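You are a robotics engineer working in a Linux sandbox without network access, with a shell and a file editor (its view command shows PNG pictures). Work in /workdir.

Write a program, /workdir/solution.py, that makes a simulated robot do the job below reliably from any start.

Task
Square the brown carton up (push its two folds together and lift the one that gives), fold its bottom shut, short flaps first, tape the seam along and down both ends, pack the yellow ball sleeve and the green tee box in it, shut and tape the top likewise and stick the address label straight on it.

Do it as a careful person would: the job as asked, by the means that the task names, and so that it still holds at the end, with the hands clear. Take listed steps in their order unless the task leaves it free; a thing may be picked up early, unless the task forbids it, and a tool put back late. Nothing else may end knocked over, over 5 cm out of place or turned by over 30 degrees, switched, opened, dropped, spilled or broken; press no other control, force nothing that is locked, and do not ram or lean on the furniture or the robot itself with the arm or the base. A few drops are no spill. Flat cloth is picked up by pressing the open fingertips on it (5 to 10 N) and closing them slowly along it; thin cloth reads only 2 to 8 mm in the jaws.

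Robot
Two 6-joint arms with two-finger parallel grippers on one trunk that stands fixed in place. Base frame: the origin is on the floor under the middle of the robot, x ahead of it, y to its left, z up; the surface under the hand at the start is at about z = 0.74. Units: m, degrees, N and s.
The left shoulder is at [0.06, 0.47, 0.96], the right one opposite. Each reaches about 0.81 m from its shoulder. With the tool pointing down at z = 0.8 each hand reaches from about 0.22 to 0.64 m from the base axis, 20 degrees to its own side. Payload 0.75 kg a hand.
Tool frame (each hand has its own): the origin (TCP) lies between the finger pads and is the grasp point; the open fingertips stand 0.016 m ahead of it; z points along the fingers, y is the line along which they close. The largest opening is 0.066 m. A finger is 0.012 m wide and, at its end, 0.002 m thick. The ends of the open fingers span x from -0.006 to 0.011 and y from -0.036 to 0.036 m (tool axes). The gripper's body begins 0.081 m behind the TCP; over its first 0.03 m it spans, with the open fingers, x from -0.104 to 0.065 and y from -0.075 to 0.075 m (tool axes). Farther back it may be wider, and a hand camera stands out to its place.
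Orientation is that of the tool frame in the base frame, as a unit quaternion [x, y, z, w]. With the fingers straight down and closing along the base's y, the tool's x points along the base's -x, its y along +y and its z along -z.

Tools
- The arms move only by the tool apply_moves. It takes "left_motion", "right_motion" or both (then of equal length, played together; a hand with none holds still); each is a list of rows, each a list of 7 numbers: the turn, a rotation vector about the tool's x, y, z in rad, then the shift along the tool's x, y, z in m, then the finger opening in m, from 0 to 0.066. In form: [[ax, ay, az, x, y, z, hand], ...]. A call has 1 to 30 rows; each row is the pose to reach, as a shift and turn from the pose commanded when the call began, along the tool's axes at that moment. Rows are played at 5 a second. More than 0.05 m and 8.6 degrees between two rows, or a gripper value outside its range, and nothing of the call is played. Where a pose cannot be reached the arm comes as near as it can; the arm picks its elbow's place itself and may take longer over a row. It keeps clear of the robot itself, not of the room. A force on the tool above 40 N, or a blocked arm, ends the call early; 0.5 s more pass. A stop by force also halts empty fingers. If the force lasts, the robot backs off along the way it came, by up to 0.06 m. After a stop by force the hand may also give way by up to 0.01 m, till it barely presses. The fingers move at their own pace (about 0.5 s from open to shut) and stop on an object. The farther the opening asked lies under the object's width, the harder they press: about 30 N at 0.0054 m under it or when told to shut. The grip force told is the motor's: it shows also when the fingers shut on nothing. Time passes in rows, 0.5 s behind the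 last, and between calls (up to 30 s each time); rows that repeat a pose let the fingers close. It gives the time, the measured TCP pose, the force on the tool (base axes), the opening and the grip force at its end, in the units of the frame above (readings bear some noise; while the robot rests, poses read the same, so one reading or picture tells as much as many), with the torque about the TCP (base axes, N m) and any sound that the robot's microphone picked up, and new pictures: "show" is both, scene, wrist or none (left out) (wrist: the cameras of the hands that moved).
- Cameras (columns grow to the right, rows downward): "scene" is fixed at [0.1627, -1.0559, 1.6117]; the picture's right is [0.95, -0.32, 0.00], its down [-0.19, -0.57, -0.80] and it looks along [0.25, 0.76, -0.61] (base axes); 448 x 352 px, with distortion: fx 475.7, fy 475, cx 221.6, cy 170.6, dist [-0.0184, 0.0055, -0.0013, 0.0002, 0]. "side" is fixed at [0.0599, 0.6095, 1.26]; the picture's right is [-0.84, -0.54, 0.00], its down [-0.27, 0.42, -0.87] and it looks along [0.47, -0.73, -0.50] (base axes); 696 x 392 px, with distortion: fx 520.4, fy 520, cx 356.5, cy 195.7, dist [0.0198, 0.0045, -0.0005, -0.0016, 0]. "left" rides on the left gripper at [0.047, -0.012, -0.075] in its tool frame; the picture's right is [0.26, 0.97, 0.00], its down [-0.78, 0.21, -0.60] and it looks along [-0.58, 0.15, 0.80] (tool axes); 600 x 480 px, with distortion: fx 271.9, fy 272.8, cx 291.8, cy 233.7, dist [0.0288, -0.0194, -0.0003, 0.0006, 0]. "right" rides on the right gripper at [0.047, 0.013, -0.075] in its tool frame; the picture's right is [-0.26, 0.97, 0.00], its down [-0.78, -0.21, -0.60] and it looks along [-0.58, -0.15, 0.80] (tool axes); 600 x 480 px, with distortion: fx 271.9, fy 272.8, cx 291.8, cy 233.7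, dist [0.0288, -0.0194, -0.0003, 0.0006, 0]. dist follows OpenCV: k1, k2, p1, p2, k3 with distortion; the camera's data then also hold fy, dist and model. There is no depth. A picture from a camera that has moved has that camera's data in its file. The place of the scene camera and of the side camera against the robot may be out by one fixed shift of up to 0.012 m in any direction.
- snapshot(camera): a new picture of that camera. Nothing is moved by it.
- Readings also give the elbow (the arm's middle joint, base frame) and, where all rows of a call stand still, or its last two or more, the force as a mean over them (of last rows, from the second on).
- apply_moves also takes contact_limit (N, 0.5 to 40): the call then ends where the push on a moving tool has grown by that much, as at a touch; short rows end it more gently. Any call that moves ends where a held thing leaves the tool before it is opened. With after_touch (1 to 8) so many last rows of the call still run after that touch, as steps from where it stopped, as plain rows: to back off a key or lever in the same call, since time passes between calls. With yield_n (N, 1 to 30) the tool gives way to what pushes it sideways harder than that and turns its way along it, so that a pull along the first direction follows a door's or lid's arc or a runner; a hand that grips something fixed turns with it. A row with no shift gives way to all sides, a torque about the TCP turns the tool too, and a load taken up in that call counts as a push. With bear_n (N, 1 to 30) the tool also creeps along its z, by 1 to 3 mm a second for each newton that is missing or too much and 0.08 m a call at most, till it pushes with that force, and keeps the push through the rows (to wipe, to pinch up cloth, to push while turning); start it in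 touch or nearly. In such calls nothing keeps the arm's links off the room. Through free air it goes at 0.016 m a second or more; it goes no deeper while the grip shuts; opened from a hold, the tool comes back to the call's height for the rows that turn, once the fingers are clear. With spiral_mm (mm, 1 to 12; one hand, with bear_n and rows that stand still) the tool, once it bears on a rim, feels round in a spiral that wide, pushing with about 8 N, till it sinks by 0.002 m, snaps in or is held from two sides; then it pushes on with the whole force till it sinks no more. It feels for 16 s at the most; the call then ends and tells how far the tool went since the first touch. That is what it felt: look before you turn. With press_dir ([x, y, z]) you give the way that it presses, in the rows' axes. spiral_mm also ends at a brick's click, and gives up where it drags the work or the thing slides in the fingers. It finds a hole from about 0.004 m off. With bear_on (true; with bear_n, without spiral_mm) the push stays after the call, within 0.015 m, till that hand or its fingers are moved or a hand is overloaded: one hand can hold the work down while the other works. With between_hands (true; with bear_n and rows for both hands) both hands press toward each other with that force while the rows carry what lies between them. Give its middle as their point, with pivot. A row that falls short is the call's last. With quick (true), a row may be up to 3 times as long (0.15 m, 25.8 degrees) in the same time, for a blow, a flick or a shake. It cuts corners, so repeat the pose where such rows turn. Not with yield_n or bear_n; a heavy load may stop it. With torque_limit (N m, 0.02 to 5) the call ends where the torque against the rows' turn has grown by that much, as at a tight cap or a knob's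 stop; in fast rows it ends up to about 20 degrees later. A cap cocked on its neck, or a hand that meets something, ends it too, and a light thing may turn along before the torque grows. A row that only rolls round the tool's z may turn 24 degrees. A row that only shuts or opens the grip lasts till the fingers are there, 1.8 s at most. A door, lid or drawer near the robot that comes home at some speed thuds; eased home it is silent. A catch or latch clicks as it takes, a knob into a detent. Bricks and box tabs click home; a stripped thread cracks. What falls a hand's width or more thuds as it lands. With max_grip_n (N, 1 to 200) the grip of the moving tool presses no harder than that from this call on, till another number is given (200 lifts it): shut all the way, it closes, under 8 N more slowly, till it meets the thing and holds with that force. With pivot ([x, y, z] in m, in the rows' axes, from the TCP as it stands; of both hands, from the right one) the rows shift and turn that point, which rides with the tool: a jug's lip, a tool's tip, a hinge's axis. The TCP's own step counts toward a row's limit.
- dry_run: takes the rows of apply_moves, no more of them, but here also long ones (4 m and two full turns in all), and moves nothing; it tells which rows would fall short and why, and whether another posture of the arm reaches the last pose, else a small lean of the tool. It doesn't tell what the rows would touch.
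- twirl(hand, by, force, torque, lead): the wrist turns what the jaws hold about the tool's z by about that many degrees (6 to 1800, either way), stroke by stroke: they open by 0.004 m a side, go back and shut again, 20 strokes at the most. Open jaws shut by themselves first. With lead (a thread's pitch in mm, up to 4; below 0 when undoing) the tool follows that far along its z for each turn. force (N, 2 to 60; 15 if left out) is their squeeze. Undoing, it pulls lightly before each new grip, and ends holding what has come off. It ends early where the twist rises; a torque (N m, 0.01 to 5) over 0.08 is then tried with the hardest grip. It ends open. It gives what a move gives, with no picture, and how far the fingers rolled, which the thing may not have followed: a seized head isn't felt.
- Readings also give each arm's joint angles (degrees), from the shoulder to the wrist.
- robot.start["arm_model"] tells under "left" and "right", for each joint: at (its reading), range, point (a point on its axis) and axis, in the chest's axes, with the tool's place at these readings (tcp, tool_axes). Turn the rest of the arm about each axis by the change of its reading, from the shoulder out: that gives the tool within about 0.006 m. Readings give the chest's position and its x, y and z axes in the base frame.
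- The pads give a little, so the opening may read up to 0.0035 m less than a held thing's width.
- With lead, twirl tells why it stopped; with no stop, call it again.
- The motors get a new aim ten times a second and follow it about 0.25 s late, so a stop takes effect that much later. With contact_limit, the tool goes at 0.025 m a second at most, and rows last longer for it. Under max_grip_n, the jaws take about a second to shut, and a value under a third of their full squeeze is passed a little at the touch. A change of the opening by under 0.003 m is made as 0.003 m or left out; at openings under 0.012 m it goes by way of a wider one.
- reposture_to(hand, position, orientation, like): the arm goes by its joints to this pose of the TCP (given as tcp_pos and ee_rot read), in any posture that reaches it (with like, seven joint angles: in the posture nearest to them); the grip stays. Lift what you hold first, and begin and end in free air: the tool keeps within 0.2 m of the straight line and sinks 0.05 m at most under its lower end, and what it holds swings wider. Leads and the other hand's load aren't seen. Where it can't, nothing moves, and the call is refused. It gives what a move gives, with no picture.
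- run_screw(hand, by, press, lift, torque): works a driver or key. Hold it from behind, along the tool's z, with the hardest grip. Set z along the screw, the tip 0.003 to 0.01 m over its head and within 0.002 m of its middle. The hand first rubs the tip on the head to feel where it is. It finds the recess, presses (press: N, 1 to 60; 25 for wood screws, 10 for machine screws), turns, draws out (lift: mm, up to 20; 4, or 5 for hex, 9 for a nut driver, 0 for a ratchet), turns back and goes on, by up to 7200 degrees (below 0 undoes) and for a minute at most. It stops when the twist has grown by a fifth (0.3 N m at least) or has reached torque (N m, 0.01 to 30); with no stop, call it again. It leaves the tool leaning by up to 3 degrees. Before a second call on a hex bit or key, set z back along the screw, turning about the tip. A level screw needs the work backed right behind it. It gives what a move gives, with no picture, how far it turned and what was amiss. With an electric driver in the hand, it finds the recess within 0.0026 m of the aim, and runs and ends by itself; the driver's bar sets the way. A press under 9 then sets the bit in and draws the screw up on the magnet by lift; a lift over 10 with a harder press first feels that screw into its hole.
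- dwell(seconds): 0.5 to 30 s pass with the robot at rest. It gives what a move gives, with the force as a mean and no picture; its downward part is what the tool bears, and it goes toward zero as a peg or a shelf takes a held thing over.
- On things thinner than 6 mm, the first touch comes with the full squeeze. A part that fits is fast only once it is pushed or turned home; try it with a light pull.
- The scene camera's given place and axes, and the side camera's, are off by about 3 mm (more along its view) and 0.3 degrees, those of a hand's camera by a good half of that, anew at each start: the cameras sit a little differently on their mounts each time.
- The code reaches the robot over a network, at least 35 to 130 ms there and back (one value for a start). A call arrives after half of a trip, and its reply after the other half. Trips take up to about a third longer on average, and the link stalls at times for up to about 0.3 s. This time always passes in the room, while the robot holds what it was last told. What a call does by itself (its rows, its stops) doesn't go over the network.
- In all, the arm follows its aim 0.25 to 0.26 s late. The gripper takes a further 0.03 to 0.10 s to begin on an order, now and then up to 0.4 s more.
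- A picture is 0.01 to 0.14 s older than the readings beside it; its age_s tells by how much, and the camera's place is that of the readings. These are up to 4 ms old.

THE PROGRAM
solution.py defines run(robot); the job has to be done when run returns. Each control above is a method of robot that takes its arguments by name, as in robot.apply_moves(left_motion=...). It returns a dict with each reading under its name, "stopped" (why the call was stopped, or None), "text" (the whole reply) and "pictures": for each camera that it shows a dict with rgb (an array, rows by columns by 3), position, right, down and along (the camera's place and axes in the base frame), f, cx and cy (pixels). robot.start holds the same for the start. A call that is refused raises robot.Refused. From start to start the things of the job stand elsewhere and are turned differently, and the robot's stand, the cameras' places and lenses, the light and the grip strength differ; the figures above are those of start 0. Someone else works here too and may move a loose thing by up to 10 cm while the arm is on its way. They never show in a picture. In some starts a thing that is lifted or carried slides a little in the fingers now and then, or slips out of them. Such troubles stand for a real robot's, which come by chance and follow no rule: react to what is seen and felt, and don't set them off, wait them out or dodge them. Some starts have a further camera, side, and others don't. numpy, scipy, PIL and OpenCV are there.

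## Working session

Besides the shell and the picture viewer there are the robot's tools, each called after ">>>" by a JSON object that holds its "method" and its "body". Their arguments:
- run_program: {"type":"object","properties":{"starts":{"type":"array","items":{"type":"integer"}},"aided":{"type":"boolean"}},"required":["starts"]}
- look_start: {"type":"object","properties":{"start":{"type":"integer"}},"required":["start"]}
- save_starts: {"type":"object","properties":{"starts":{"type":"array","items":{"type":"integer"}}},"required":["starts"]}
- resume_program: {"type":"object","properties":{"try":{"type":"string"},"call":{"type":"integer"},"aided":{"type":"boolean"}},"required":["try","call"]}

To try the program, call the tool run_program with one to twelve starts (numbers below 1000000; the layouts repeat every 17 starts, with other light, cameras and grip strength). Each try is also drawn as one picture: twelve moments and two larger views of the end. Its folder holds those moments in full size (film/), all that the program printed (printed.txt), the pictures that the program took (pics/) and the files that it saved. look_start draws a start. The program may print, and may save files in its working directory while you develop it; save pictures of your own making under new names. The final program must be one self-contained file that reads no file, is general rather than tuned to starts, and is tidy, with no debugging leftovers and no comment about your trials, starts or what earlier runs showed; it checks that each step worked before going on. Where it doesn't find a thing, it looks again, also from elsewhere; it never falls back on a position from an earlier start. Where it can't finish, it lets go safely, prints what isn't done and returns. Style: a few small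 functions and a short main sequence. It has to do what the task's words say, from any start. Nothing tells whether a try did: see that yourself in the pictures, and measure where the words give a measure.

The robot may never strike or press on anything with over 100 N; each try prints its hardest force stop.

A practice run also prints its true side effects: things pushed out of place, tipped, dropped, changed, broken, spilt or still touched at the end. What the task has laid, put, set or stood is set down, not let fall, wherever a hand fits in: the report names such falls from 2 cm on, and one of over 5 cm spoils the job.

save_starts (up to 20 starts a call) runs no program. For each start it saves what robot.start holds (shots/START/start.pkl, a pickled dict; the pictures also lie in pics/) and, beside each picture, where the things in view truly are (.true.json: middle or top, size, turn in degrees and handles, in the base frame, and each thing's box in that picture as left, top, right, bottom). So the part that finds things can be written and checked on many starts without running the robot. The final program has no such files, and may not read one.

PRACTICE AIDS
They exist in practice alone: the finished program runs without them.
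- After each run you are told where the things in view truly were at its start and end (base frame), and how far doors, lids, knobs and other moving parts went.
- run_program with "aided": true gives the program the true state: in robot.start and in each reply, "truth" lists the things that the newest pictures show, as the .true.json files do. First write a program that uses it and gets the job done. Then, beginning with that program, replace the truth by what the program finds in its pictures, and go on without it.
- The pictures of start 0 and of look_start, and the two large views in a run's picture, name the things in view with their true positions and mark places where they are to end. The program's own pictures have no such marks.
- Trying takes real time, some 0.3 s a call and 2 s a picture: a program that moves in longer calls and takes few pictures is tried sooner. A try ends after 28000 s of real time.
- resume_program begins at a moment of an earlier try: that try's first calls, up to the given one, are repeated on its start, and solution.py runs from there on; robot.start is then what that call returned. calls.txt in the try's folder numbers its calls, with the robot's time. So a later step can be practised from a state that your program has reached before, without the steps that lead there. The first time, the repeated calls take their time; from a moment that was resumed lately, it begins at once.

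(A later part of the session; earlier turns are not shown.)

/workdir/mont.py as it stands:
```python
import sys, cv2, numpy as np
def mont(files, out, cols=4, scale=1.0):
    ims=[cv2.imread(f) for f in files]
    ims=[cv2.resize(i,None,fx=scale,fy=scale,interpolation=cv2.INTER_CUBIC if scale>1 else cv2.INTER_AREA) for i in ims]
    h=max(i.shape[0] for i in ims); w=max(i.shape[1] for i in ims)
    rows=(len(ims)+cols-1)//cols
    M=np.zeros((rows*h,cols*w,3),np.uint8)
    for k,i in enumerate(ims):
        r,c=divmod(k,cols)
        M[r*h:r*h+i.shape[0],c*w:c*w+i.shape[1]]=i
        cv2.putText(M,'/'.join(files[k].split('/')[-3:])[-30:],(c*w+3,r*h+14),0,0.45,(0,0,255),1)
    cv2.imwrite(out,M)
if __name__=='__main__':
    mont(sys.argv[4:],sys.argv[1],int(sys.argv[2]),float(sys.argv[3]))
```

>>> {"method": "run_program", "body": {"starts": [129,130,131,132,137]}}

```text
start 129: the program ran to its end; ended at 1708 s after 1280 calls; force stops 0; side effects: none; picture: runs/135_start129/film.png
truly, at the start (base frame, m): brown carton middle [0.44, -0.148, 0.742], turned -81.0 degrees; yellow ball sleeve middle [0.368, 0.134, 0.763], turned 90.0 degrees; brown carton inside top [0.396, -0.155, 0.818], turned -81.0 degrees; green tee box middle [0.479, 0.145, 0.755], turned 175.0 degrees; address label middle [0.586, 0.138, 0.815], turned -73.0 degrees; brown carton left bottom flap middle [0.352, -0.131, 0.748], turned to 0.0 degrees (shut 90.0, open 0.0); brown carton front bottom flap middle [0.353, -0.162, 0.742], turned to 0.0 degrees (shut 90.0, open 0.0); brown carton left wall middle [0.436, -0.118, 0.748], turned to 2.0 degrees (shut 90.0, open 0.0); brown carton back bottom flap middle [0.376, -0.31, 0.751], turned to 0.0 degrees (shut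 90.0, open 0.0); brown carton left top flap middle [0.52, -0.105, 0.748], turned to 0.0 degrees (shut 90.0, open 0.0); brown carton back wall middle [0.463, -0.296, 0.751], turned to 178.0 degrees (shut 90.0, open 0.0); brown carton front top flap middle [0.528, -0.134, 0.742], turned to 0.0 degrees (shut 90.0, open 0.0); brown carton right bottom flap middle [0.384, -0.339, 0.744], turned to -0.0 degrees (shut 90.0, open 0.0); brown carton right wall middle [0.468, -0.326, 0.744], turned to 2.0 degrees (shut 90.0, open 0.0); brown carton back top flap middle [0.551, -0.282, 0.751], turned to 0.0 degrees (shut 90.0, open 0.0); brown carton right top flap middle [0.552, -0.313, 0.744], turned to -0.0 degrees (shut 90.0, open 0.0)
truly, at the end (base frame, m): brown carton middle [0.488, -0.04, 0.792], turned -91.0 degrees; address label middle [0.375, -0.04, 0.845], turned -180.0 degrees; brown carton right top flap middle [0.41, -0.108, 0.839], turned to 90.0 degrees (shut 90.0, open 0.0); brown carton left top flap middle [0.412, 0.03, 0.835], turned to 96.4 degrees (shut 90.0, open 0.0); brown carton back top flap middle [0.372, -0.039, 0.843], turned to 90.3 degrees (shut 90.0, open 0.0); brown carton right wall middle [0.41, -0.146, 0.792], turned to 89.7 degrees (shut 90.0, open 0.0); brown carton left wall middle [0.412, 0.068, 0.792], turned to 89.7 degrees (shut 90.0, open 0.0); brown carton front top flap middle [0.45, -0.039, 0.843], turned to 90.2 degrees (shut 90.0, open 0.0); brown carton back wall middle [0.334, -0.038, 0.792], turned to 90.3 degrees (shut 90.0, open 0.0); label feeder middle [0.62, 0.148, 0.777], turned -73.0 degrees
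truly, parts that move: brown carton left bottom flap turns from 90 (shut) to 0 (open) degrees: 0 at the start, -4.2 to 98.6 on the way, 89.7 at the end; brown carton front bottom flap turns from 90 (shut) to 0 (open) degrees: 0 at the start, -0.4 to 90.3 on the way, 90 at the end; brown carton left wall turns from 90 (shut) to 0 (open) degrees: 2 at the start, 2 to 134.8 on the way, 89.7 at the end; brown carton back bottom flap turns from 90 (shut) to 0 (open) degrees: 0 at the start, -2.8 to 90.3 on the way, 89.9 at the end; brown carton left top flap turns from 90 (shut) to 0 (open) degrees: 0 at the start, 0 to 172 on the way, 96.4 at the end; brown carton back wall turns from 90 (shut) to 0 (open) degrees: 178 at the start, 45.2 to 178 on the way, 90.3 at the end; brown carton front top flap turns from 90 (shut) to 0 (open) degrees: 0 at the start, -5.4 to 90.3 on the way, 90.2 at the end; brown carton right bottom flap turns from 90 (shut) to 0 (open) degrees: -0 at the start, -0 to 172 on the way, 89.7 at the end
Beginning a step anew, as a move ended early (stopped in row 6 (right hand): the held thing left the tool; the commanded pose is now the measured one).
Beginning a step anew, as a move ended early (stopped in row 15 (right hand): the held thing left the tool; the commanded pose is now the measured one).

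start 130: the program ran to its end; ended at 1476 s after 1053 calls; force stops 0; side effects: none; picture: runs/135_start130/film.png
truly, at the start (base frame, m): brown carton middle [0.453, -0.085, 0.742], turned -107.0 degrees; yellow ball sleeve middle [0.318, 0.071, 0.763], turned 82.0 degrees; brown carton inside top [0.41, -0.072, 0.818], turned -107.0 degrees; green tee box middle [0.419, 0.137, 0.755], turned -20.0 degrees; address label middle [0.529, 0.152, 0.815], turned -100.0 degrees; brown carton back bottom flap middle [0.324, -0.202, 0.751], turned to 0.0 degrees (shut 90.0, open 0.0); brown carton front bottom flap middle [0.368, -0.059, 0.742], turned to 0.0 degrees (shut 90.0, open 0.0); brown carton right bottom flap middle [0.319, -0.232, 0.744], turned to -0.0 degrees (shut 90.0, open 0.0); brown carton back wall middle [0.409, -0.228, 0.751], turned to 178.0 degrees (shut 90.0, open 0.0); brown carton left bottom flap middle [0.38, -0.031, 0.748], turned to 0.0 degrees (shut 90.0, open 0.0); brown carton right wall middle [0.4, -0.257, 0.744], turned to 2.0 degrees (shut 90.0, open 0.0); brown carton left wall middle [0.461, -0.056, 0.748], turned to 2.0 degrees (shut 90.0, open 0.0); brown carton back top flap middle [0.493, -0.255, 0.751], turned to 0.0 degrees (shut 90.0, open 0.0); brown carton right top flap middle [0.481, -0.282, 0.744], turned to -0.0 degrees (shut 90.0, open 0.0); brown carton front top flap middle [0.537, -0.111, 0.742], turned to 0.0 degrees (shut 90.0, open 0.0); brown carton left top flap middle [0.543, -0.081, 0.748], turned to 0.0 degrees (shut 90.0, open 0.0)
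truly, at the end (base frame, m): brown carton middle [0.462, -0.037, 0.792], turned -91.0 degrees; address label middle [0.347, -0.037, 0.845], turned -180.0 degrees; brown carton right top flap middle [0.385, -0.104, 0.839], turned to 90.0 degrees (shut 90.0, open 0.0); brown carton left top flap middle [0.386, 0.033, 0.835], turned to 95.5 degrees (shut 90.0, open 0.0); brown carton back top flap middle [0.347, -0.035, 0.843], turned to 90.3 degrees (shut 90.0, open 0.0); brown carton right wall middle [0.384, -0.143, 0.792], turned to 90.0 degrees (shut 90.0, open 0.0); brown carton left wall middle [0.387, 0.071, 0.792], turned to 90.0 degrees (shut 90.0, open 0.0); brown carton front top flap middle [0.424, -0.036, 0.843], turned to 90.3 degrees (shut 90.0, open 0.0); brown carton back wall middle [0.309, -0.035, 0.792], turned to 90.0 degrees (shut 90.0, open 0.0); label feeder middle [0.564, 0.146, 0.777], turned -100.0 degrees; red tape gun middle [0.504, -0.493, 0.769], turned 20.0 degrees
truly, parts that move: brown carton back bottom flap turns from 90 (shut) to 0 (open) degrees: 0 at the start, -2.3 to 90.3 on the way, 90 at the end; brown carton front bottom flap turns from 90 (shut) to 0 (open) degrees: 0 at the start, -0.1 to 90.3 on the way, 90 at the end; brown carton right bottom flap turns from 90 (shut) to 0 (open) degrees: -0 at the start, -0 to 172 on the way, 89.7 at the end; brown carton back wall turns from 90 (shut) to 0 (open) degrees: 178 at the start, 45.9 to 178 on the way, 90 at the end; brown carton left bottom flap turns from 90 (shut) to 0 (open) degrees: 0 at the start, -2.8 to 101.8 on the way, 89.7 at the end; brown carton right wall turns from 90 (shut) to 0 (open) degrees: 2 at the start, 2 to 134.1 on the way, 90 at the end; brown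 carton left wall turns from 90 (shut) to 0 (open) degrees: 2 at the start, 2 to 134.1 on the way, 90 at the end; brown carton back top flap turns from 90 (shut) to 0 (open) degrees: 0 at the start, -2.1 to 90.3 on the way, 90.3 at the end

start 131: the program ran to its end; ended at 1425 s after 1112 calls; force stops 0; side effects: none; picture: runs/135_start131/film.png
truly, at the start (base frame, m): brown carton middle [0.48, -0.175, 0.742], turned -90.0 degrees; yellow ball sleeve middle [0.369, 0.038, 0.763], turned -115.0 degrees; brown carton inside top [0.435, -0.175, 0.818], turned -90.0 degrees; green tee box middle [0.491, 0.074, 0.755], turned -166.0 degrees; address label middle [0.601, 0.08, 0.815], turned -90.0 degrees; brown carton back bottom flap middle [0.391, -0.325, 0.751], turned to 0.0 degrees (shut 90.0, open 0.0); brown carton front bottom flap middle [0.391, -0.175, 0.742], turned to 0.0 degrees (shut 90.0, open 0.0); brown carton back wall middle [0.48, -0.325, 0.751], turned to 178.0 degrees (shut 90.0, open 0.0); brown carton left bottom flap middle [0.395, -0.145, 0.748], turned to 0.0 degrees (shut 90.0, open 0.0); brown carton right bottom flap middle [0.395, -0.355, 0.744], turned to -0.0 degrees (shut 90.0, open 0.0); brown carton left wall middle [0.48, -0.145, 0.748], turned to 2.0 degrees (shut 90.0, open 0.0); brown carton right wall middle [0.48, -0.355, 0.744], turned to 2.0 degrees (shut 90.0, open 0.0); brown carton back top flap middle [0.569, -0.325, 0.751], turned to 0.0 degrees (shut 90.0, open 0.0); brown carton front top flap middle [0.569, -0.175, 0.742], turned to 0.0 degrees (shut 90.0, open 0.0); brown carton left top flap middle [0.565, -0.145, 0.748], turned to 0.0 degrees (shut 90.0, open 0.0); brown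 carton right top flap middle [0.565, -0.355, 0.744], turned to -0.0 degrees (shut 90.0, open 0.0)
truly, at the end (base frame, m): brown carton middle [0.489, -0.037, 0.792], turned -90.0 degrees; address label middle [0.373, -0.039, 0.845], turned -179.0 degrees; brown carton right top flap middle [0.412, -0.106, 0.839], turned to 90.0 degrees (shut 90.0, open 0.0); brown carton left top flap middle [0.412, 0.031, 0.837], turned to 93.2 degrees (shut 90.0, open 0.0); brown carton back top flap middle [0.373, -0.038, 0.843], turned to 90.3 degrees (shut 90.0, open 0.0); brown carton right wall middle [0.412, -0.145, 0.792], turned to 89.6 degrees (shut 90.0, open 0.0); brown carton left wall middle [0.412, 0.069, 0.792], turned to 89.6 degrees (shut 90.0, open 0.0); brown carton front top flap middle [0.45, -0.037, 0.843], turned to 90.3 degrees (shut 90.0, open 0.0); brown carton back wall middle [0.335, -0.038, 0.792], turned to 90.4 degrees (shut 90.0, open 0.0); brown carton back bottom flap middle [0.373, -0.038, 0.742], turned to 90.0 degrees (shut 90.0, open 0.0); label feeder middle [0.636, 0.08, 0.777], turned -90.0 degrees
truly, parts that move: brown carton back bottom flap turns from 90 (shut) to 0 (open) degrees: 0 at the start, -2.6 to 90.3 on the way, 90 at the end; brown carton front bottom flap turns from 90 (shut) to 0 (open) degrees: 0 at the start, 0 to 90.3 on the way, 90 at the end; brown carton back wall turns from 90 (shut) to 0 (open) degrees: 178 at the start, 45 to 178 on the way, 90.4 at the end; brown carton left bottom flap turns from 90 (shut) to 0 (open) degrees: 0 at the start, -4.3 to 100.4 on the way, 89.7 at the end; brown carton right bottom flap turns from 90 (shut) to 0 (open) degrees: -0 at the start, -0.3 to 172 on the way, 89.7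 at the end; brown carton left wall turns from 90 (shut) to 0 (open) degrees: 2 at the start, 2 to 135 on the way, 89.6 at the end; brown carton right wall turns from 90 (shut) to 0 (open) degrees: 2 at the start, 2 to 135 on the way, 89.6 at the end; brown carton back top flap turns from 90 (shut) to 0 (open) degrees: 0 at the start, -4.8 to 90.3 on the way, 90.3 at the end

start 132: the program ran to its end; ended at 1502 s after 1211 calls; force stops 0; side effects: none; picture: runs/135_start132/film.png
truly, at the start (base frame, m): brown carton middle [0.48, -0.225, 0.742], turned -90.0 degrees; yellow ball sleeve middle [0.494, 0.112, 0.763], turned -171.0 degrees; brown carton inside top [0.435, -0.225, 0.818], turned -90.0 degrees; green tee box middle [0.455, -0.009, 0.755], turned 73.0 degrees; address label middle [0.601, 0.03, 0.815], turned -90.0 degrees; brown carton back bottom flap middle [0.391, -0.375, 0.751], turned to 0.0 degrees (shut 90.0, open 0.0); brown carton front bottom flap middle [0.391, -0.225, 0.742], turned to 0.0 degrees (shut 90.0, open 0.0); brown carton left bottom flap middle [0.395, -0.195, 0.748], turned to 0.0 degrees (shut 90.0, open 0.0); brown carton right bottom flap middle [0.395, -0.405, 0.744], turned to -0.0 degrees (shut 90.0, open 0.0); brown carton back wall middle [0.48, -0.375, 0.751], turned to 178.0 degrees (shut 90.0, open 0.0); brown carton left wall middle [0.48, -0.195, 0.748], turned to 2.0 degrees (shut 90.0, open 0.0); brown carton right wall middle [0.48, -0.405, 0.744], turned to 2.0 degrees (shut 90.0, open 0.0); brown carton back top flap middle [0.569, -0.375, 0.751], turned to 0.0 degrees (shut 90.0, open 0.0); brown carton front top flap middle [0.569, -0.225, 0.742], turned to 0.0 degrees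 (shut 90.0, open 0.0); brown carton left top flap middle [0.565, -0.195, 0.748], turned to 0.0 degrees (shut 90.0, open 0.0); brown carton right top flap middle [0.565, -0.405, 0.744], turned to -0.0 degrees (shut 90.0, open 0.0)
truly, at the end (base frame, m): brown carton middle [0.488, -0.038, 0.792], turned -88.0 degrees; address label middle [0.373, -0.046, 0.845], turned -177.0 degrees; brown carton right top flap middle [0.414, -0.11, 0.839], turned to 89.9 degrees (shut 90.0, open 0.0); brown carton left top flap middle [0.408, 0.028, 0.835], turned to 95.5 degrees (shut 90.0, open 0.0); brown carton back top flap middle [0.372, -0.043, 0.843], turned to 90.3 degrees (shut 90.0, open 0.0); brown carton right wall middle [0.415, -0.148, 0.792], turned to 90.0 degrees (shut 90.0, open 0.0); brown carton left wall middle [0.407, 0.066, 0.792], turned to 90.0 degrees (shut 90.0, open 0.0); brown carton front top flap middle [0.45, -0.04, 0.843], turned to 90.2 degrees (shut 90.0, open 0.0); brown carton back wall middle [0.334, -0.044, 0.792], turned to 90.0 degrees (shut 90.0, open 0.0); brown carton back bottom flap middle [0.372, -0.043, 0.742], turned to 90.0 degrees (shut 90.0, open 0.0); brown carton front bottom flap middle [0.45, -0.04, 0.742], turned to 90.0 degrees (shut 90.0, open 0.0); label feeder middle [0.636, 0.03, 0.777], turned -90.0 degrees
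truly, parts that move: brown carton back bottom flap turns from 90 (shut) to 0 (open) degrees: 0 at the start, -3.2 to 90.3 on the way, 90 at the end; brown carton front bottom flap turns from 90 (shut) to 0 (open) degrees: 0 at the start, -0.6 to 90.3 on the way, 90 at the end; brown carton left bottom flap turns from 90 (shut) to 0 (open) degrees: 0 at the start, -4.3 to 99.4 on the way, 89.7 at the end; brown carton right bottom flap turns from 90 (shut) to 0 (open) degrees: -0 at the start, -0 to 172 on the way, 89.7 at the end; brown carton back wall turns from 90 (shut) to 0 (open) degrees: 178 at the start, 46 to 178 on the way, 90 at the end; brown carton left wall turns from 90 (shut) to 0 (open) degrees: 2 at the start, 2 to 134 on the way, 90 at the end; brown carton right wall turns from 90 (shut) to 0 (open) degrees: 2 at the start, 2 to 134 on the way, 90 at the end; brown carton back top flap turns from 90 (shut) to 0 (open) degrees: 0 at the start, -3.3 to 90.3 on the way, 90.3 at the end

start 137: the program ran to its end; ended at 1561 s after 1192 calls; force stops 0; side effects: none; picture: runs/135_start137/film.png
truly, at the start (base frame, m): brown carton middle [0.398, -0.217, 0.742], turned -58.0 degrees; yellow ball sleeve middle [0.407, 0.009, 0.763], turned 156.0 degrees; brown carton inside top [0.36, -0.241, 0.818], turned -58.0 degrees; green tee box middle [0.398, 0.155, 0.755], turned 121.0 degrees; address label middle [0.556, 0.024, 0.815], turned -75.0 degrees; brown carton back bottom flap middle [0.403, -0.391, 0.751], turned to 0.0 degrees (shut 90.0, open 0.0); brown carton back wall middle [0.478, -0.344, 0.751], turned to 178.0 degrees (shut 90.0, open 0.0); brown carton left top flap middle [0.454, -0.146, 0.748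], turned to 0.0 degrees (shut 90.0, open 0.0); brown carton right bottom flap middle [0.422, -0.415, 0.744], turned to -0.0 degrees (shut 90.0, open 0.0); brown carton right wall middle [0.494, -0.369, 0.744], turned to 2.0 degrees (shut 90.0, open 0.0); label feeder middle [0.59, 0.033, 0.777], turned -75.0 degrees; brown carton left wall middle [0.382, -0.192, 0.748], turned to 2.0 degrees (shut 90.0, open 0.0); brown carton back top flap middle [0.553, -0.296, 0.751], turned to 0.0 degrees (shut 90.0, open 0.0); brown carton front bottom flap middle [0.323, -0.265, 0.742], turned to 0.0 degrees (shut 90.0, open 0.0); brown carton front top flap middle [0.473, -0.17, 0.742], turned to 0.0 degrees (shut 90.0, open 0.0); brown carton left bottom flap middle [0.31, -0.237, 0.748], turned to 0.0 degrees (shut 90.0, open 0.0)
truly, at the end (base frame, m): brown carton middle [0.461, -0.086, 0.792], turned -91.0 degrees; address label middle [0.35, -0.08, 0.845], turned -11.0 degrees; brown carton right top flap middle [0.384, -0.153, 0.839], turned to 89.9 degrees (shut 90.0, open 0.0); brown carton left top flap middle [0.386, -0.015, 0.835], turned to 96.4 degrees (shut 90.0, open 0.0); brown carton back top flap middle [0.346, -0.084, 0.843], turned to 90.3 degrees (shut 90.0, open 0.0); brown carton right wall middle [0.383, -0.191, 0.792], turned to 90.0 degrees (shut 90.0, open 0.0); brown carton left wall middle [0.386, 0.022, 0.792], turned to 90.0 degrees (shut 90.0, open 0.0); brown carton front top flap middle [0.423, -0.085, 0.843], turned to 90.2 degrees (shut 90.0, open 0.0); brown carton back wall middle [0.308, -0.083, 0.792], turned to 90.0 degrees (shut 90.0, open 0.0); brown carton back bottom flap middle [0.346, -0.084, 0.742], turned to 90.0 degrees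 (shut 90.0, open 0.0); brown carton front bottom flap middle [0.423, -0.085, 0.742], turned to 90.0 degrees (shut 90.0, open 0.0); label feeder middle [0.59, 0.033, 0.777], turned -75.0 degrees
truly, parts that move: brown carton back bottom flap turns from 90 (shut) to 0 (open) degrees: 0 at the start, -3 to 90.3 on the way, 90 at the end; brown carton back wall turns from 90 (shut) to 0 (open) degrees: 178 at the start, 45 to 178 on the way, 90 at the end; brown carton left top flap turns from 90 (shut) to 0 (open) degrees: 0 at the start, 0 to 172 on the way, 96.4 at the end; brown carton right bottom flap turns from 90 (shut) to 0 (open) degrees: -0 at the start, -0 to 172 on the way, 89.7 at the end; brown carton right wall turns from 90 (shut) to 0 (open) degrees: 2 at the start, 2 to 135 on the way, 90 at the end; brown carton left wall turns from 90 (shut) to 0 (open) degrees: 2 at the start, 2 to 135 on the way, 90 at the end; brown carton back top flap turns from 90 (shut) to 0 (open) degrees: 0 at the start, -2.1 to 90.3 on the way, 90.3 at the end; brown carton front bottom flap turns from 90 (shut) to 0 (open) degrees: 0 at the start, -0.1 to 90.3 on the way, 90 at the end
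Stopped: the label lies askew. Not done: stick the label on.
```

```bash
cd /workdir; for d in runs/135_*; do echo "--- $d"; cat $d/printed.txt | cut -c1-150; done
```

```text
--- runs/135_start129
Beginning a step anew, as a move ended early (stopped in row 6 (right hand): the held thing left the tool; the commanded pose is now the measured one)
Beginning a step anew, as a move ended early (stopped in row 15 (right hand): the held thing left the tool; the commanded pose is now the measured one
--- runs/135_start130
--- runs/135_start131
--- runs/135_start132
--- runs/135_start137
Stopped: the label lies askew. Not done: stick the label on.
```

```bash
cd /workdir; ls runs/135_start137/pics | grep png | sort -n | tail -24 | tr '\n' ' '; tail -75 runs/135_start137/calls.txt | awk '{printf "%s:%s ", $1, substr($4,1,4)}'
```

```text
1151_left.png 1152_side.png 1158_scene.png 1159_right.png 1160_left.png 1161_side.png 1165_scene.png 1166_right.png 1167_left.png 1168_side.png 1175_scene.png 1176_right.png 1177_left.png 1178_side.png 1182_scene.png 1183_right.png 1184_left.png 1185_side.png 1189_scene.png 1190_right.png 1191_left.png 1192_side.png 1220_left.png 1221_side.png 1116:snap 1117:snap 1118:appl 1119:appl 1120:appl 1121:appl 1122:dwel 1123:snap 1124:snap 1125:snap 1126:snap 1127:repo 1128:repo 1129:dwel 1130:snap 1131:snap 1132:snap 1133:snap 1134:appl 1135:appl 1136:appl 1137:appl 1138:appl 1139:dwel 1140:snap 1141:snap 1142:snap 1143:snap 1144:repo 1145:repo 1146:dwel 1147:snap 1148:snap 1149:snap 1150:snap 1151:appl 1152:appl 1153:dwel 1154:snap 1155:snap 1156:snap 1157:snap 1158:appl 1159:appl 1160:repo 1161:appl 1162:appl 1163:appl 1164:appl 1165:appl 1166:repo 1167:repo 1168:appl 1169:appl 1170:appl 1171:appl 1172:appl 1173:appl 1174:appl 1175:appl 1176:appl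 1177:appl 1178:appl 1179:appl 1180:appl 1181:appl 1182:appl 1183:repo 1184:dwel 1185:snap 1186:snap 1187:appl 1188:appl 1189:appl 1190:appl 
```

View /workdir/runs/135_start137/film.png

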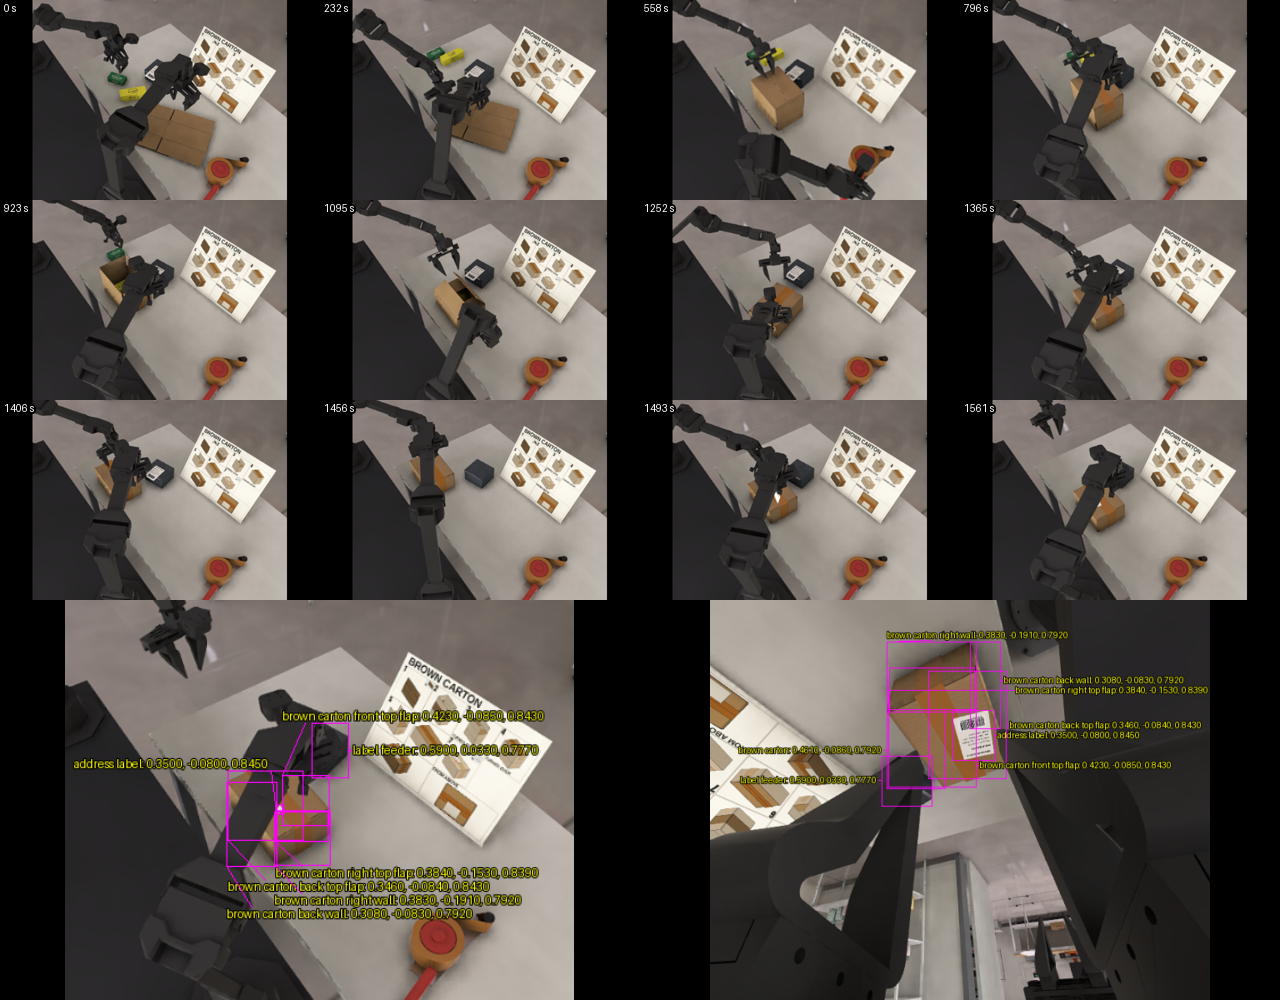

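```bash
cd /workdir; P=runs/135_start137/pics; python3 mont.py v/a.png 3 0.85 $P/1189_scene.png $P/1190_right.png $P/1191_left.png $P/1192_side.png $P/1220_left.png $P/1221_side.png; grep -h "see label_carton/lay label\|LOST label_carton/lay\|see label_carton label" runs/1[0-3]*/log.txt | cut -c1-210 | sed 's/ w90.*//' | tail -60
```

```text
  #1208 see label_carton/lay label 0.77 0.21 0.28 0.38 0.55 0.78 0.77 0.78 0.53 0.29 0.16 0.12 0.9 sc ri le si d=8 [1 -0 0] [-0 1 -0] [375 -41] -85  err [2 -5 3] 2 tilt 31 err [1 -2 2] 0
  #1237 see label_carton label 0.95 sc ri si d=7 [0 0 0] [0 1 1] [374 -46] -90  err [2 -6 2] -0 tilt 0 err [0 -3 2] 0
  #1156 see label_carton/lay label 1.0 0.96 sc ri le si d=5 [-0 0 1] [-0 1 0] [332 -44] -90  err [-1 2 3] -0 tilt 31 err [-1 5 2] -0
  #1185 see label_carton label 0.99 sc ri si d=7 [0 0 0] [-1 1 0] [335 -50] -90  err [2 1 2] -1 tilt 0 err [-1 3 2] 0
  #1199 see label_carton/lay label 1.0 0.99 sc ri le si d=6 [0 0 1] [-0 0 0] [416 -34] -92  err [5 -3 3] -1 tilt 32 err [5 0 2] -0
  #1227 see label_carton label 1.0 sc ri si d=4 [0 0 0] [0 0 -0] [415 -38] -90  err [6 -3 2] -1 tilt 0 err [5 -1 2] 0
  #1294 see label_carton/lay label 0.92 0.95 sc ri le si d=6 [-0 -0 -0] [-0 1 1] [372 -44] -88  err [6 -1 3] -1 tilt 32 err [6 2 2] -0
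  #1323 see label_carton label 0.98 sc ri le si d=3 [-0 -0 1] [0 0 2] [372 -46] -88  err [6 1 2] 0 tilt 0 err [6 1 2] -0
  #1220 see label_carton/lay label 0.87 0.93 sc ri le si d=5 [1 0 1] [-0 0 0] [332 -42] -91  err [-0 1 3] -1 tilt 32 err [-0 5 2] 0
  #1249 see label_carton label 0.99 sc ri si d=6 [0 0 0] [1 0 0] [328 -49] -90  err [1 1 2] -1 tilt 0 err [0 4 2] -1
  #1160 see label_carton/lay label 0.99 0.95 ri le si d=7 [1 1 0] [-0 1 0] [374 -43] -90  err [2 -1 5] -2 tilt 31 err [2 2 -0] 0
  #1188 see label_carton label 0.99 ri si d=4 [0 0 0] [0 0 1] [372 -44] -88  err [2 -3 2] -1 tilt 0 err [1 0 1] 0
  #1612 see label_carton/lay label 1.0 0.9 ri le si d=6 [0 0 -0] [-0 1 0] [363 -56] -90  err [5 1 1] -1 tilt 32 err [6 5 2] 0
  #1642 see label_carton label 0.95 ri le si d=5 [0 -1 0] [0 1 1] [363 -61] -89  err [5 -1 2] -0 tilt 0 err [4 3 2] 0
  #1200 see label_carton/lay label 0.95 0.97 ri le si d=6 [-1 -1 1] [1 0 1] [350 -87] 95  err [-3 3 4] 2 tilt 32 err [-1 -0 2] 0
  #1229 see label_carton label 1.0 sc le si d=4 [0 0 1] [0 0 0] [351 -82] 94  err [-1 2 2] 1 tilt 0 err [-1 -0 2] 0
  #1585 see label_carton/lay label 0.98 0.96 sc ri le si d=5 [-1 1 -2] [-1 2 0] [372 -41] -87  err [7 1 3] -0 tilt 32 err [7 3 2] -0
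  #1615 see label_carton label 0.98 sc ri le si d=6 [0 -0 1] [-0 1 0] [373 -48] -87  err [6 1 2] 0 tilt 0 err [6 2 2] -0
  #1676 see label_carton/lay label 0.84 0.94 sc ri le si d=5 [0 0 -1] [-0 0 0] [411 -39] -87  err [5 -1 2] -1 tilt 32 err [5 2 2] -0
  #1705 see label_carton label 0.98 sc ri si d=5 [0 0 0] [0 1 1] [412 -48] -86  err [6 -1 2] -0 tilt 0 err [5 0 2] -1
  #1213 see label_carton/lay label 0.79 0.18 0.28 0.32 0.67 0.8 0.79 0.77 0.6 0.22 0.17 0.28 0.9 sc ri le si d=8 [0 -2 0] [0 1 -1] [367 -35] 90  err [3 1 3] -1 tilt 32 err [3 -1 2] -0
  #1241 see label_carton label 0.99 sc le si d=3 [0 0 0] [0 0 0] [370 -34] 91  err [4 3 2] 0 tilt 0 err [3 1 2] 0
  #1686 see label_carton/lay label 1.0 0.98 sc ri le d=7 [-0 0 1] [0 1 1] [374 -59] -91  err [-6 -2 3] -1 tilt 31 err [-6 0 2] 0
  #1715 see label_carton label 1.0 sc ri si d=3 [0 0 0] [1 1 0] [375 -61] -90  err [-5 -2 2] -0 tilt 0 err [-7 -1 2] -0
  #1454 see label_carton/lay label 0.99 0.99 ri le si d=7 [0 0 -0] [0 1 -0] [346 -94] -92  err [-4 -4 3] -1 tilt 31 err [-4 -0 2] -0
  #1482 see label_carton label 0.99 ri si d=4 [0 0 0] [0 0 1] [349 -101] -91  err [-3 -5 2] -1 tilt 0 err [-4 -2 2] 0
  #1247 see label_carton/lay label 0.94 0.96 ri le si d=5 [0 1 -1] [-0 0 0] [371 -35] -90  err [-3 -3 1] -0 tilt 31 err [-3 -0 1] -0
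  #1276 see label_carton label 0.99 ri le si d=4 [1 1 1] [-1 -0 1] [374 -39] -89  err [-2 -2 2] -0 tilt 0 err [-3 -2 2] -0
  #1223 see label_carton/lay label 0.96 0.96 sc ri le si d=6 [1 0 1] [-1 0 0] [376 -39] -89  err [2 -1 4] -1 tilt 31 err [2 3 2] 0
  #1252 see label_carton label 0.98 sc ri si d=4 [0 0 0] [0 0 0] [377 -44] -88  err [3 -1 2] -1 tilt 0 err [2 1 2] -1
  #1273 see label_carton/lay label 0.99 0.96 sc ri le si d=9 [-0 1 1] [-0 0 1] [341 -53] -95  err [-1 -1 4] -1 tilt 31 err [-0 4 2] -0
  #1302 see label_carton label 0.97 sc ri si d=5 [0 0 0] [-1 -0 1] [342 -53] -92  err [-0 -0 2] -0 tilt 0 err [-1 2 2] 0
  #1158 see label_carton/lay label 1.0 0.94 ri le si d=7 [-0 -0 0] [0 2 2] [375 -38] -92  err [2 -0 5] -1 tilt 32 err [3 3 2] 0
  #1188 see label_carton label 0.99 sc ri si d=6 [0 0 0] [-0 1 0] [379 -42] -89  err [2 -2 2] -0 tilt 0 err [1 -1 2] 0
  #1132 see label_carton/lay label 0.96 0.98 sc ri le si d=7 [0 -0 -0] [-1 1 1] [346 -36] -92  err [-6 -2 2] -1 tilt 31 err [-5 -1 2] -0
  #1162 see label_carton label 0.99 sc ri si d=6 [0 0 0] [-1 0 1] [347 -42] -90  err [-4 -4 2] -1 tilt 0 err [-4 -2 2] -0
  #1110 see label_carton/lay label 0.78 0.22 0.22 0.27 0.46 0.76 0.78 0.78 0.33 0.31 0.27 0.27 0.9 ri le si d=8 [-1 0 -0] [-1 1 1] [368 -61] -90  err [-7 -3 4] -2 tilt 31 err [-8 -1 2] 0
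  #1141 see label_carton label 0.93 sc ri le si d=4 [-1 -0 -0] [1 -0 1] [370 -56] -87  err [-5 0 2] 0 tilt 0 err [-7 -2 2] 0
  #1158 see label_carton/lay label 1.0 0.98 sc ri le d=6 [-0 -0 0] [0 1 0] [373 -39] -91  err [1 -3 5] -1 tilt 31 err [1 1 -0] -0
  #1187 see label_carton label 0.98 sc ri si d=3 [0 0 0] [-0 0 1] [374 -40] -90  err [2 -2 2] -1 tilt 0 err [1 -1 -0] -0
  #1156 see label_carton/lay label 0.72 0.15 0.2 0.3 0.55 0.68 0.72 0.75 0.59 0.31 0.2 0.16 0.89 sc ri le si d=8 [-1 0 0] [0 0 0] [374 -40] -93  err [7 -2 5] -4 tilt 31 err [6 3 2] -0
  #1184 see label_carton label 0.99 sc ri si d=6 [0 0 0] [-1 0 1] [375 -44] -86  err [7 -1 2] -1 tilt 0 err [6 2 2] 0
  #1273 see label_carton/lay label 0.93 0.87 sc ri le si d=8 [1 1 -1] [-0 1 0] [330 -142] -91  err [-4 -3 3] -1 tilt 32 err [-4 -1 2] -0
  #1302 see label_carton label 0.89 sc ri si d=5 [0 0 0] [-0 0 1] [329 -146] -89  err [-2 -2 2] -0 tilt 0 err [-4 -2 2] -0
  #1241 see label_carton/lay label 1.0 0.97 sc ri le si d=6 [-0 0 0] [1 1 -0] [346 -95] -90  err [-4 -5 3] -1 tilt 32 err [-4 -1 2] 1
  #1271 see label_carton label 0.98 sc ri le si d=4 [1 -0 0] [-0 1 0] [348 -101] -88  err [-3 -4 2] 1 tilt 0 err [-5 -1 2] 0
  #1137 see label_carton/lay label 1.0 0.97 sc ri le si d=7 [1 0 0] [-0 1 0] [371 -37] -89  err [-3 -3 3] -1 tilt 31 err [-3 2 2] 0
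  #1167 see label_carton label 1.0 sc ri si d=4 [0 0 0] [1 0 1] [370 -40] -88  err [-3 -4 2] -0 tilt 0 err [-4 -1 2] 0
  #1400 see label_carton/lay label 0.98 0.97 sc ri le si d=7 [-0 -0 -1] [-0 1 1] [372 -35] -89  err [1 1 3] -1 tilt 31 err [2 4 2] 0
  #1429 see label_carton label 1.0 sc ri si d=5 [0 0 0] [0 1 0] [374 -41] -87  err [2 -0 2] 0 tilt 0 err [0 1 2] -0
  #1337 see label_carton/lay label 0.99 0.97 sc ri le si d=7 [0 0 1] [-1 0 1] [329 -39] -92  err [0 -2 3] -0 tilt 31 err [0 2 1] -0
  #1367 see label_carton label 0.98 sc ri si d=5 [0 0 0] [0 -0 0] [327 -43] -91  err [1 -3 2] 0 tilt 0 err [-1 -0 1] -0
  #1116 see label_carton/lay label 0.96 0.95 ri le d=6 [1 1 1] [-1 0 0] [371 -39] -87  err [1 -6 4] -1 tilt 33 err [2 -3 2] 0
  #1143 see label_carton label 0.99 ri si d=6 [0 0 0] [0 0 1] [371 -46] -87  err [3 -6 2] -1 tilt 0 err [1 -4 2] -0
  #1183 see label_carton/lay label 1.0 0.99 sc ri le si d=6 [-0 -0 1] [-1 0 -0] [416 -35] -93  err [4 -0 1] -1 tilt 31 err [4 0 2] 0
  #1211 see label_carton label 0.99 sc ri si d=4 [0 0 0] [-1 0 0] [417 -42] -91  err [5 -1 2] 0 tilt 0 err [4 1 2] -1
  #1218 see label_carton/lay label 0.83 0.95 ri le si d=6 [-0 -1 0] [0 0 0] [362 -44] 96  err [2 3 4] 1 tilt 32 err [3 1 2] -0
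  #1246 see label_carton label 1.0 sc le si d=5 [0 0 1] [0 0 0] [361 -39] 95  err [3 3 2] 1 tilt 0 err [2 2 2] 0
  #1332 see label_carton/lay label 0.97 0.95 sc ri le si d=8 [-0 -0 0] [0 1 0] [359 -53] -91  err [3 -0 2] -1 tilt 32 err [5 3 2] 0
  #1362 see label_carton label 0.99 sc ri si d=4 [0 0 0] [-0 -0 1] [361 -56] -90  err [5 -0 2] 0 tilt 0 err [4 2 2] 0
```

View /workdir/v/a.png

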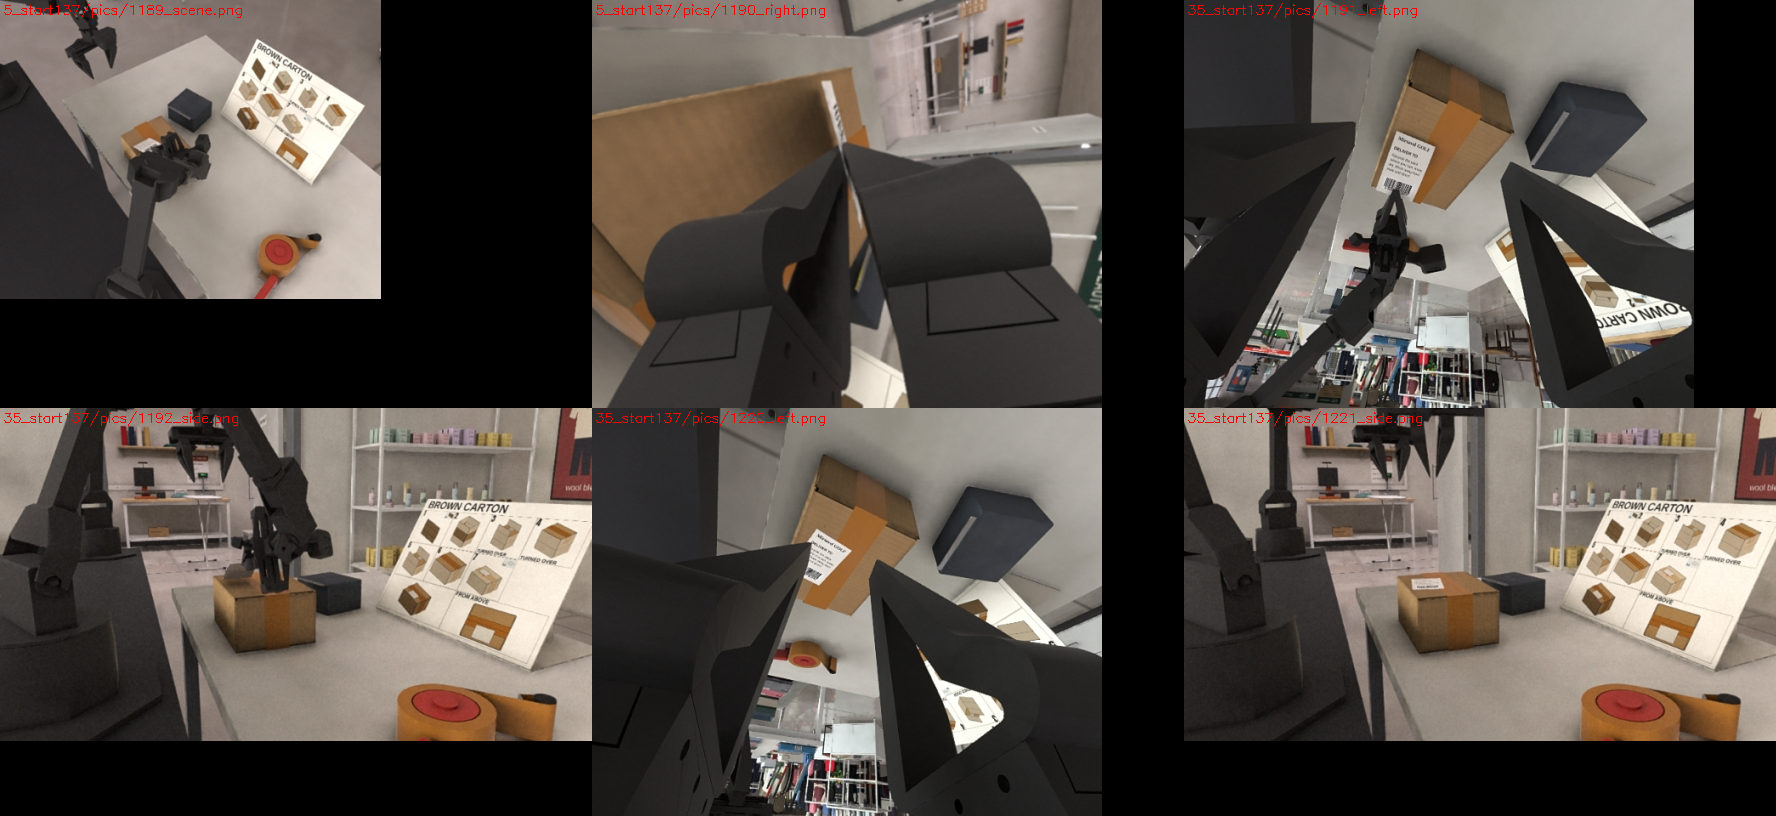

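```bash
cd /workdir/new; cat rp.py; sed -n '/^def refine/,/^def survey/p' d_things.py; sed -n '/def locate/,/def strayed/p' c_motion.py; sed -n '/def take(/,/def leave/p' c_motion.py; sed -n 1,75p d_things.py
```

```text
"""Replay helpers: loc(run, call) gives the rig before that locate and its views."""
import glob, pickle, os, json, builtins
os.makedirs('/tmp/rp', exist_ok=True); os.chdir('/tmp/rp')
for f in sorted(glob.glob('/workdir/new/[a-f]_*.py')) + ['/workdir/new/h.py']: exec(compile(open(f).read(), f, 'exec'))
print = builtins.print
def rundir(run): return glob.glob(f'/workdir/runs/{run}*')[0]
def pic_of(d, call):
    """The picture that call number `call` returned."""
    calls = [l.split() for l in open(d + '/calls.txt')]; snaps = [int(c[0]) for c in calls if c[-1] == 'snapshot']
    fs = sorted([f for f in glob.glob(d + '/pics/*.png') if '/000_' not in f], key=lambda f: int(os.path.basename(f).split('_')[0]))
    return fs[snaps.index(call) - len(snaps)]
def loc(run, call):
    d = rundir(run); c, snaps, blob, truth, last = next(l for l in pickle.load(open(d + '/locs.pkl', 'rb')) if l[0] == call)
    objs, (things, k) = restore(blob); rig = objs['rig']; rig.note(last); H.truth, H.calls, H.rig = truth, c, rig
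    return rig, [shot(rig, pic_of(d, s)) for s in snaps if s <= call], things, k
def shot(rig, f):
    cam = next(c for c in rig.cameras if f.endswith('_' + c.name + '.png'))
    if cam.arm:
        j = json.load(open(f[:-3] + 'json')); T = pose(j['position'], axes(j['along'], x=j['right'])) @ inv(cam.mount)
        q = min(cam.arm.nominal.solutions(T), key=lambda q: np.abs(q - cam.arm.q).sum(), default=cam.arm.q)
        if np.abs(q - cam.arm.q).max() > 0.1: rig.last = dict(rig.last, **{cam.name + '_joint angles': np.insert(np.degrees(q), 2, 0)})
    return rig.view(cam).develop({'rgb': cv2.imread(f)[..., ::-1].copy()})
def draw(views, things, others=(), out='/workdir/v/a.png', scale=1.0, cols=2):
    ims = []
    for v in views:
        im = v.rgb.copy(); im[v.free == 0] //= 2
        for t in things:
            hiding = list(others) + [b for o in things if o is not t for b in o.boxes()]
            owner, local, px, out_ = outline(v, t, hiding)
            if len(owner):
                found, clear = seek_edges(v, t.colour, px, out_, 3); good = clear & (np.abs(((found - px) * out_).sum(1)) < 2.5)
                for p, g in zip(px, good): cv2.circle(im, tuple(np.int32(p)), 1, (0, 255, 0) if g else (255, 0, 255), -1)
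        im = cv2.resize(im, None, fx=scale, fy=scale); pad = np.zeros((int(480 * scale), int(700 * scale), 3), np.uint8); pad[:im.shape[0], :im.shape[1]] = im; ims.append(pad)
    ims += [0 * ims[0]] * (-len(ims) % cols)
    cv2.imwrite(out, np.vstack([np.hstack(ims[k:k + cols]) for k in range(0, len(ims), cols)])[..., ::-1])
def refine(views, things, others, slack):
    """The views, shifted by about `slack` at most, and the things, varied, so that they fit; and the share that does."""
    def scene(x):
        changes, shifts = np.split(x, [len(SLIDING) * len(things)])
        return ([view.posed(moved(view.T, shift)) for view, shift in zip(views, shifts.reshape(-1, 3))],
                [thing.varied(change) for thing, change in zip(things, np.split(changes, len(things)))])

    spread = np.concatenate([thing.spread if thing.floor else HELD for thing in things] + [np.full(3 * len(views), slack)])
    x, share = fit(scene, np.zeros(len(spread)), spread, others)
    return *scene(x), share


def swivelled(views, thing, tcp, others):
    """About the pose in which a held thing is seen, as it may have swivelled between the pads."""
    def share(T):
        return refine(views, [thing.placed(T)], others, 0.003)[2]

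    poses = [tcp @ pose(R=rot(Y, a)) @ inv(tcp) @ thing.T for a in range(-30, 31, 6)]
    return thing.T if share(thing.T) > 0.8 else max(poses, key=share)


def sight(views, things, others, reach, slack=0.003, guises=()):
    """Fit the things to the views; gives the shifted views. If need be, the first thing is searched for within `reach`,
    also in other guises."""
    shifted, seen, share = refine(views, things, others, slack)
    for guess in [things[0], *guises, things[0], things[0]]:
        if share > (0.92 if guises else 0.8):
            break
        free = [view.without(others if reach[0] > 0.2 else []) for view in views]
        change = search(free, guess.patches(), guess.T[:3, 3], reach)
        second = refine(views, [guess.placed(change @ guess.T), *things[1:]], others, slack)
        if guises and gap(second[1][0].boxes(), others) < -0.012:
            continue
        if second[2] > share + (0.05 if guess is things[0] else 0.1):
            shifted, seen, share = second
        elif min(share, second[2]) > 0.7 and not guises:
            break
    if share < (0.65 if guises else 0.55):
        raise Failed(f"the {things[0].name} is not to be seen")
    for thing, better in zip(things, seen):
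        thing.become(better)
    return shifted


# ---------------------------------------------------------------- looking round

SURVEY = {"left": [[0, 4, 77, 20, 105, 7], [10, 12, 112, 86, 57, 0], [60, -16, 146, 36, -27, 126], [70, 15, 69, -20, 62, 86],
                   [56, 48, 37, -30, 56, -64], [70, 31, 48, -25, 76, -122], [58, 12, 84, -21, 68, -93],
                   [20, 28, 100, -86, -57, -143], [50, 18, 128, 55, -48, -149], [39, 9, 132, -73, -43, 129],
                   [70, 21, 104, 83, -37, 52]],
          "right": [[-9, -13, 98, -13, 77, -114], [-11, 2, 95, 37, 72, -60], [68, -35, 139, -57, 59, -25],
                    [90, 16, 87, -64, 95, -88], [53, 46, 42, -51, 88, -56], [71, 20, 72, -34, 69, -149],
                    [48, -12, 109, -22, 63, -133], [66, 10, 132, 87, -63, 129], [9, 0, 141, -91, -58, 92],
                    [55, -14, 147, 86, -23, -140], [35, 13, 101, 42, 29, 153]]}
MID_TABLE = np.array([0.55, -0.1, TABLE])
UNSEEN = [block([0.2, -1, 0.7], [1, 1, 0.83]), block([0.62, -0.6, 0.7], [1, 0.3, 1.02])]


def grid(xs, ys, z=TABLE):
    return np.array([[x, y, z] for x in xs for y in ys])


def survey(rig):
    def locate(self, *things, reach=(0.12, 0.12, 0.5), guises=()):
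        """Bring the poses of things, and those of the hands, up to date; gives how far off the first thing was."""
        views, before = self.views(scatter(things[0].looks(), 60)), corners(things[0].boxes())
        holding = [arm for arm in self.arms if arm.held in things]
        for arm in holding:
            arm.held.T = swivelled(views, arm.held, arm.tcp, self.boxes(arm.held))
        for view, shifted in zip(views, sight(views, things, self.boxes(*things), reach, guises=guises)):
            if view.camera.arm:
                view.camera.arm.chain = view.camera.arm.chain.shifted((shifted.T - view.T)[:3, 3])
        for arm in holding:
            arm.in_hand = inv(arm.tcp) @ arm.held.T
        self.just_found = None
        return np.linalg.norm(corners(things[0].boxes()) - before, axis=1).max()

    def strayed(self, *things):
    def take(self, thing):
        """From now on the thing goes with the hand."""
        self.held, self.origin, thing.floor = thing, thing.T, None
        self.in_hand = inv(self.tcp) @ thing.T
        self.taken = self.in_hand[:3, :3]

    def leave(self, T, floor=TABLE):


# ---------------------------------------------------------------- the things of the job

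BROWN = Colour((0.21, 0.3, -0.55), (0.11, 0.16, 0.8), (1, 1, 0))
YELLOW = Colour((0.02, 1.1, -0.35), (0.15, 0.55, 1), (0, 0.5, 0))
GREEN = Colour((-0.53, 0.26, -0.85), (0.35, 0.28, 1.2), (-1, 0, 0))
RUST = Colour((0.7, 0.4, -0.8), (0.7, 0.8, 1.2), (0.4, 0.4, 0), 0.16)
RED = Colour((1.1, 0.15, -0.9), (0.5, 0.4, 1), (1, 0, 0))
SLATE = Colour((-0.06, -0.11, -1.0), (0.1, 0.12, 0.7), (0, 0, -0.5))
WHITE = Colour((0, -0.02, 0.2), (0.08, 0.1, 0.5), (-0.5, -0.5, 0.4))
LENGTH, WIDTH, HEIGHT, FLAP, CARD = 0.21, 0.15, 0.101, 0.0755, 0.003
TOP = HEIGHT / 2 + CARD
FEEDER_HEIGHT = 0.075
LABEL = np.array([0.095, 0.06, 0.0004])
ROLL, ROLLER, ROLLER_RADIUS = np.array([0.036, 0.008, -0.001]), np.array([0.1415, -0.0505, 0]), 0.012

# How far a thing may be from where it is thought to be: three shifts, three turns, a carton's skew and four folds.
SLIDING = np.r_[0.02, 0.02, 0, 0, 0, 0.2, np.zeros(5)]
RACKING = SLIDING + np.r_[np.zeros(6), 8, np.zeros(4)]
FLAPPING = RACKING + np.r_[np.zeros(7), [6] * 4]
HELD = np.r_[[0.005] * 3, [0.06] * 3, np.zeros(5)]


class Thing:
    """Something made of boxes, told by the colour of all but the `dull` ones and by `marks`, each a colour and boxes.

    No outline shows against its `vague` boxes. Unless it is held, it rests at the height `floor`."""

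    tumble = np.pi  # how far a mishap may turn it

    def __init__(self, name, colour, boxes, dull=(), marks=(), vague=(), mass=0.0):
        self.name, self.colour, self.bright, self.dull, self.marks = name, colour, list(boxes), list(dull), marks
        self.T, self.floor, self.spread, self.vague, self.mass = np.eye(4), TABLE, SLIDING, vague, mass

    def parts(self):
        return self.bright + self.dull

    def boxes(self):
        return carried(self.T, self.parts())

    def looks(self):
        return carried(self.T, self.bright)

    def patches(self):
        return [(self.colour, self.looks()), *[(colour, carried(self.T, boxes)) for colour, boxes in self.marks]]

    def grounded(self):
        if self.floor:
            self.T = moved(self.T, (self.floor - corners(self.boxes())[:, 2].min()) * Z)
        return self

    def placed(self, T, **changes):
        """A copy of it at another pose."""
        other = copy.copy(self)
        vars(other).update(changes, T=T)
        return other.grounded()

    def become(self, other):
        vars(self).update(vars(other))

    def guises(self):
        """Copies of it in the other states in which a mishap may leave it."""
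        return []

    def varied(self, x, **changes):
        return self.placed(swung(moved(self.T, x[:3]), turned(x[3:6])), **changes)


def standing(x, y):
    return pose([x, y, TABLE], axes(Z, x=Y))


class Carton(Thing):
    """Its frame has x along the seam and z toward the upper flaps. Sides 0 and 1 are its ends (+x, -x), 2 and 3 its
```

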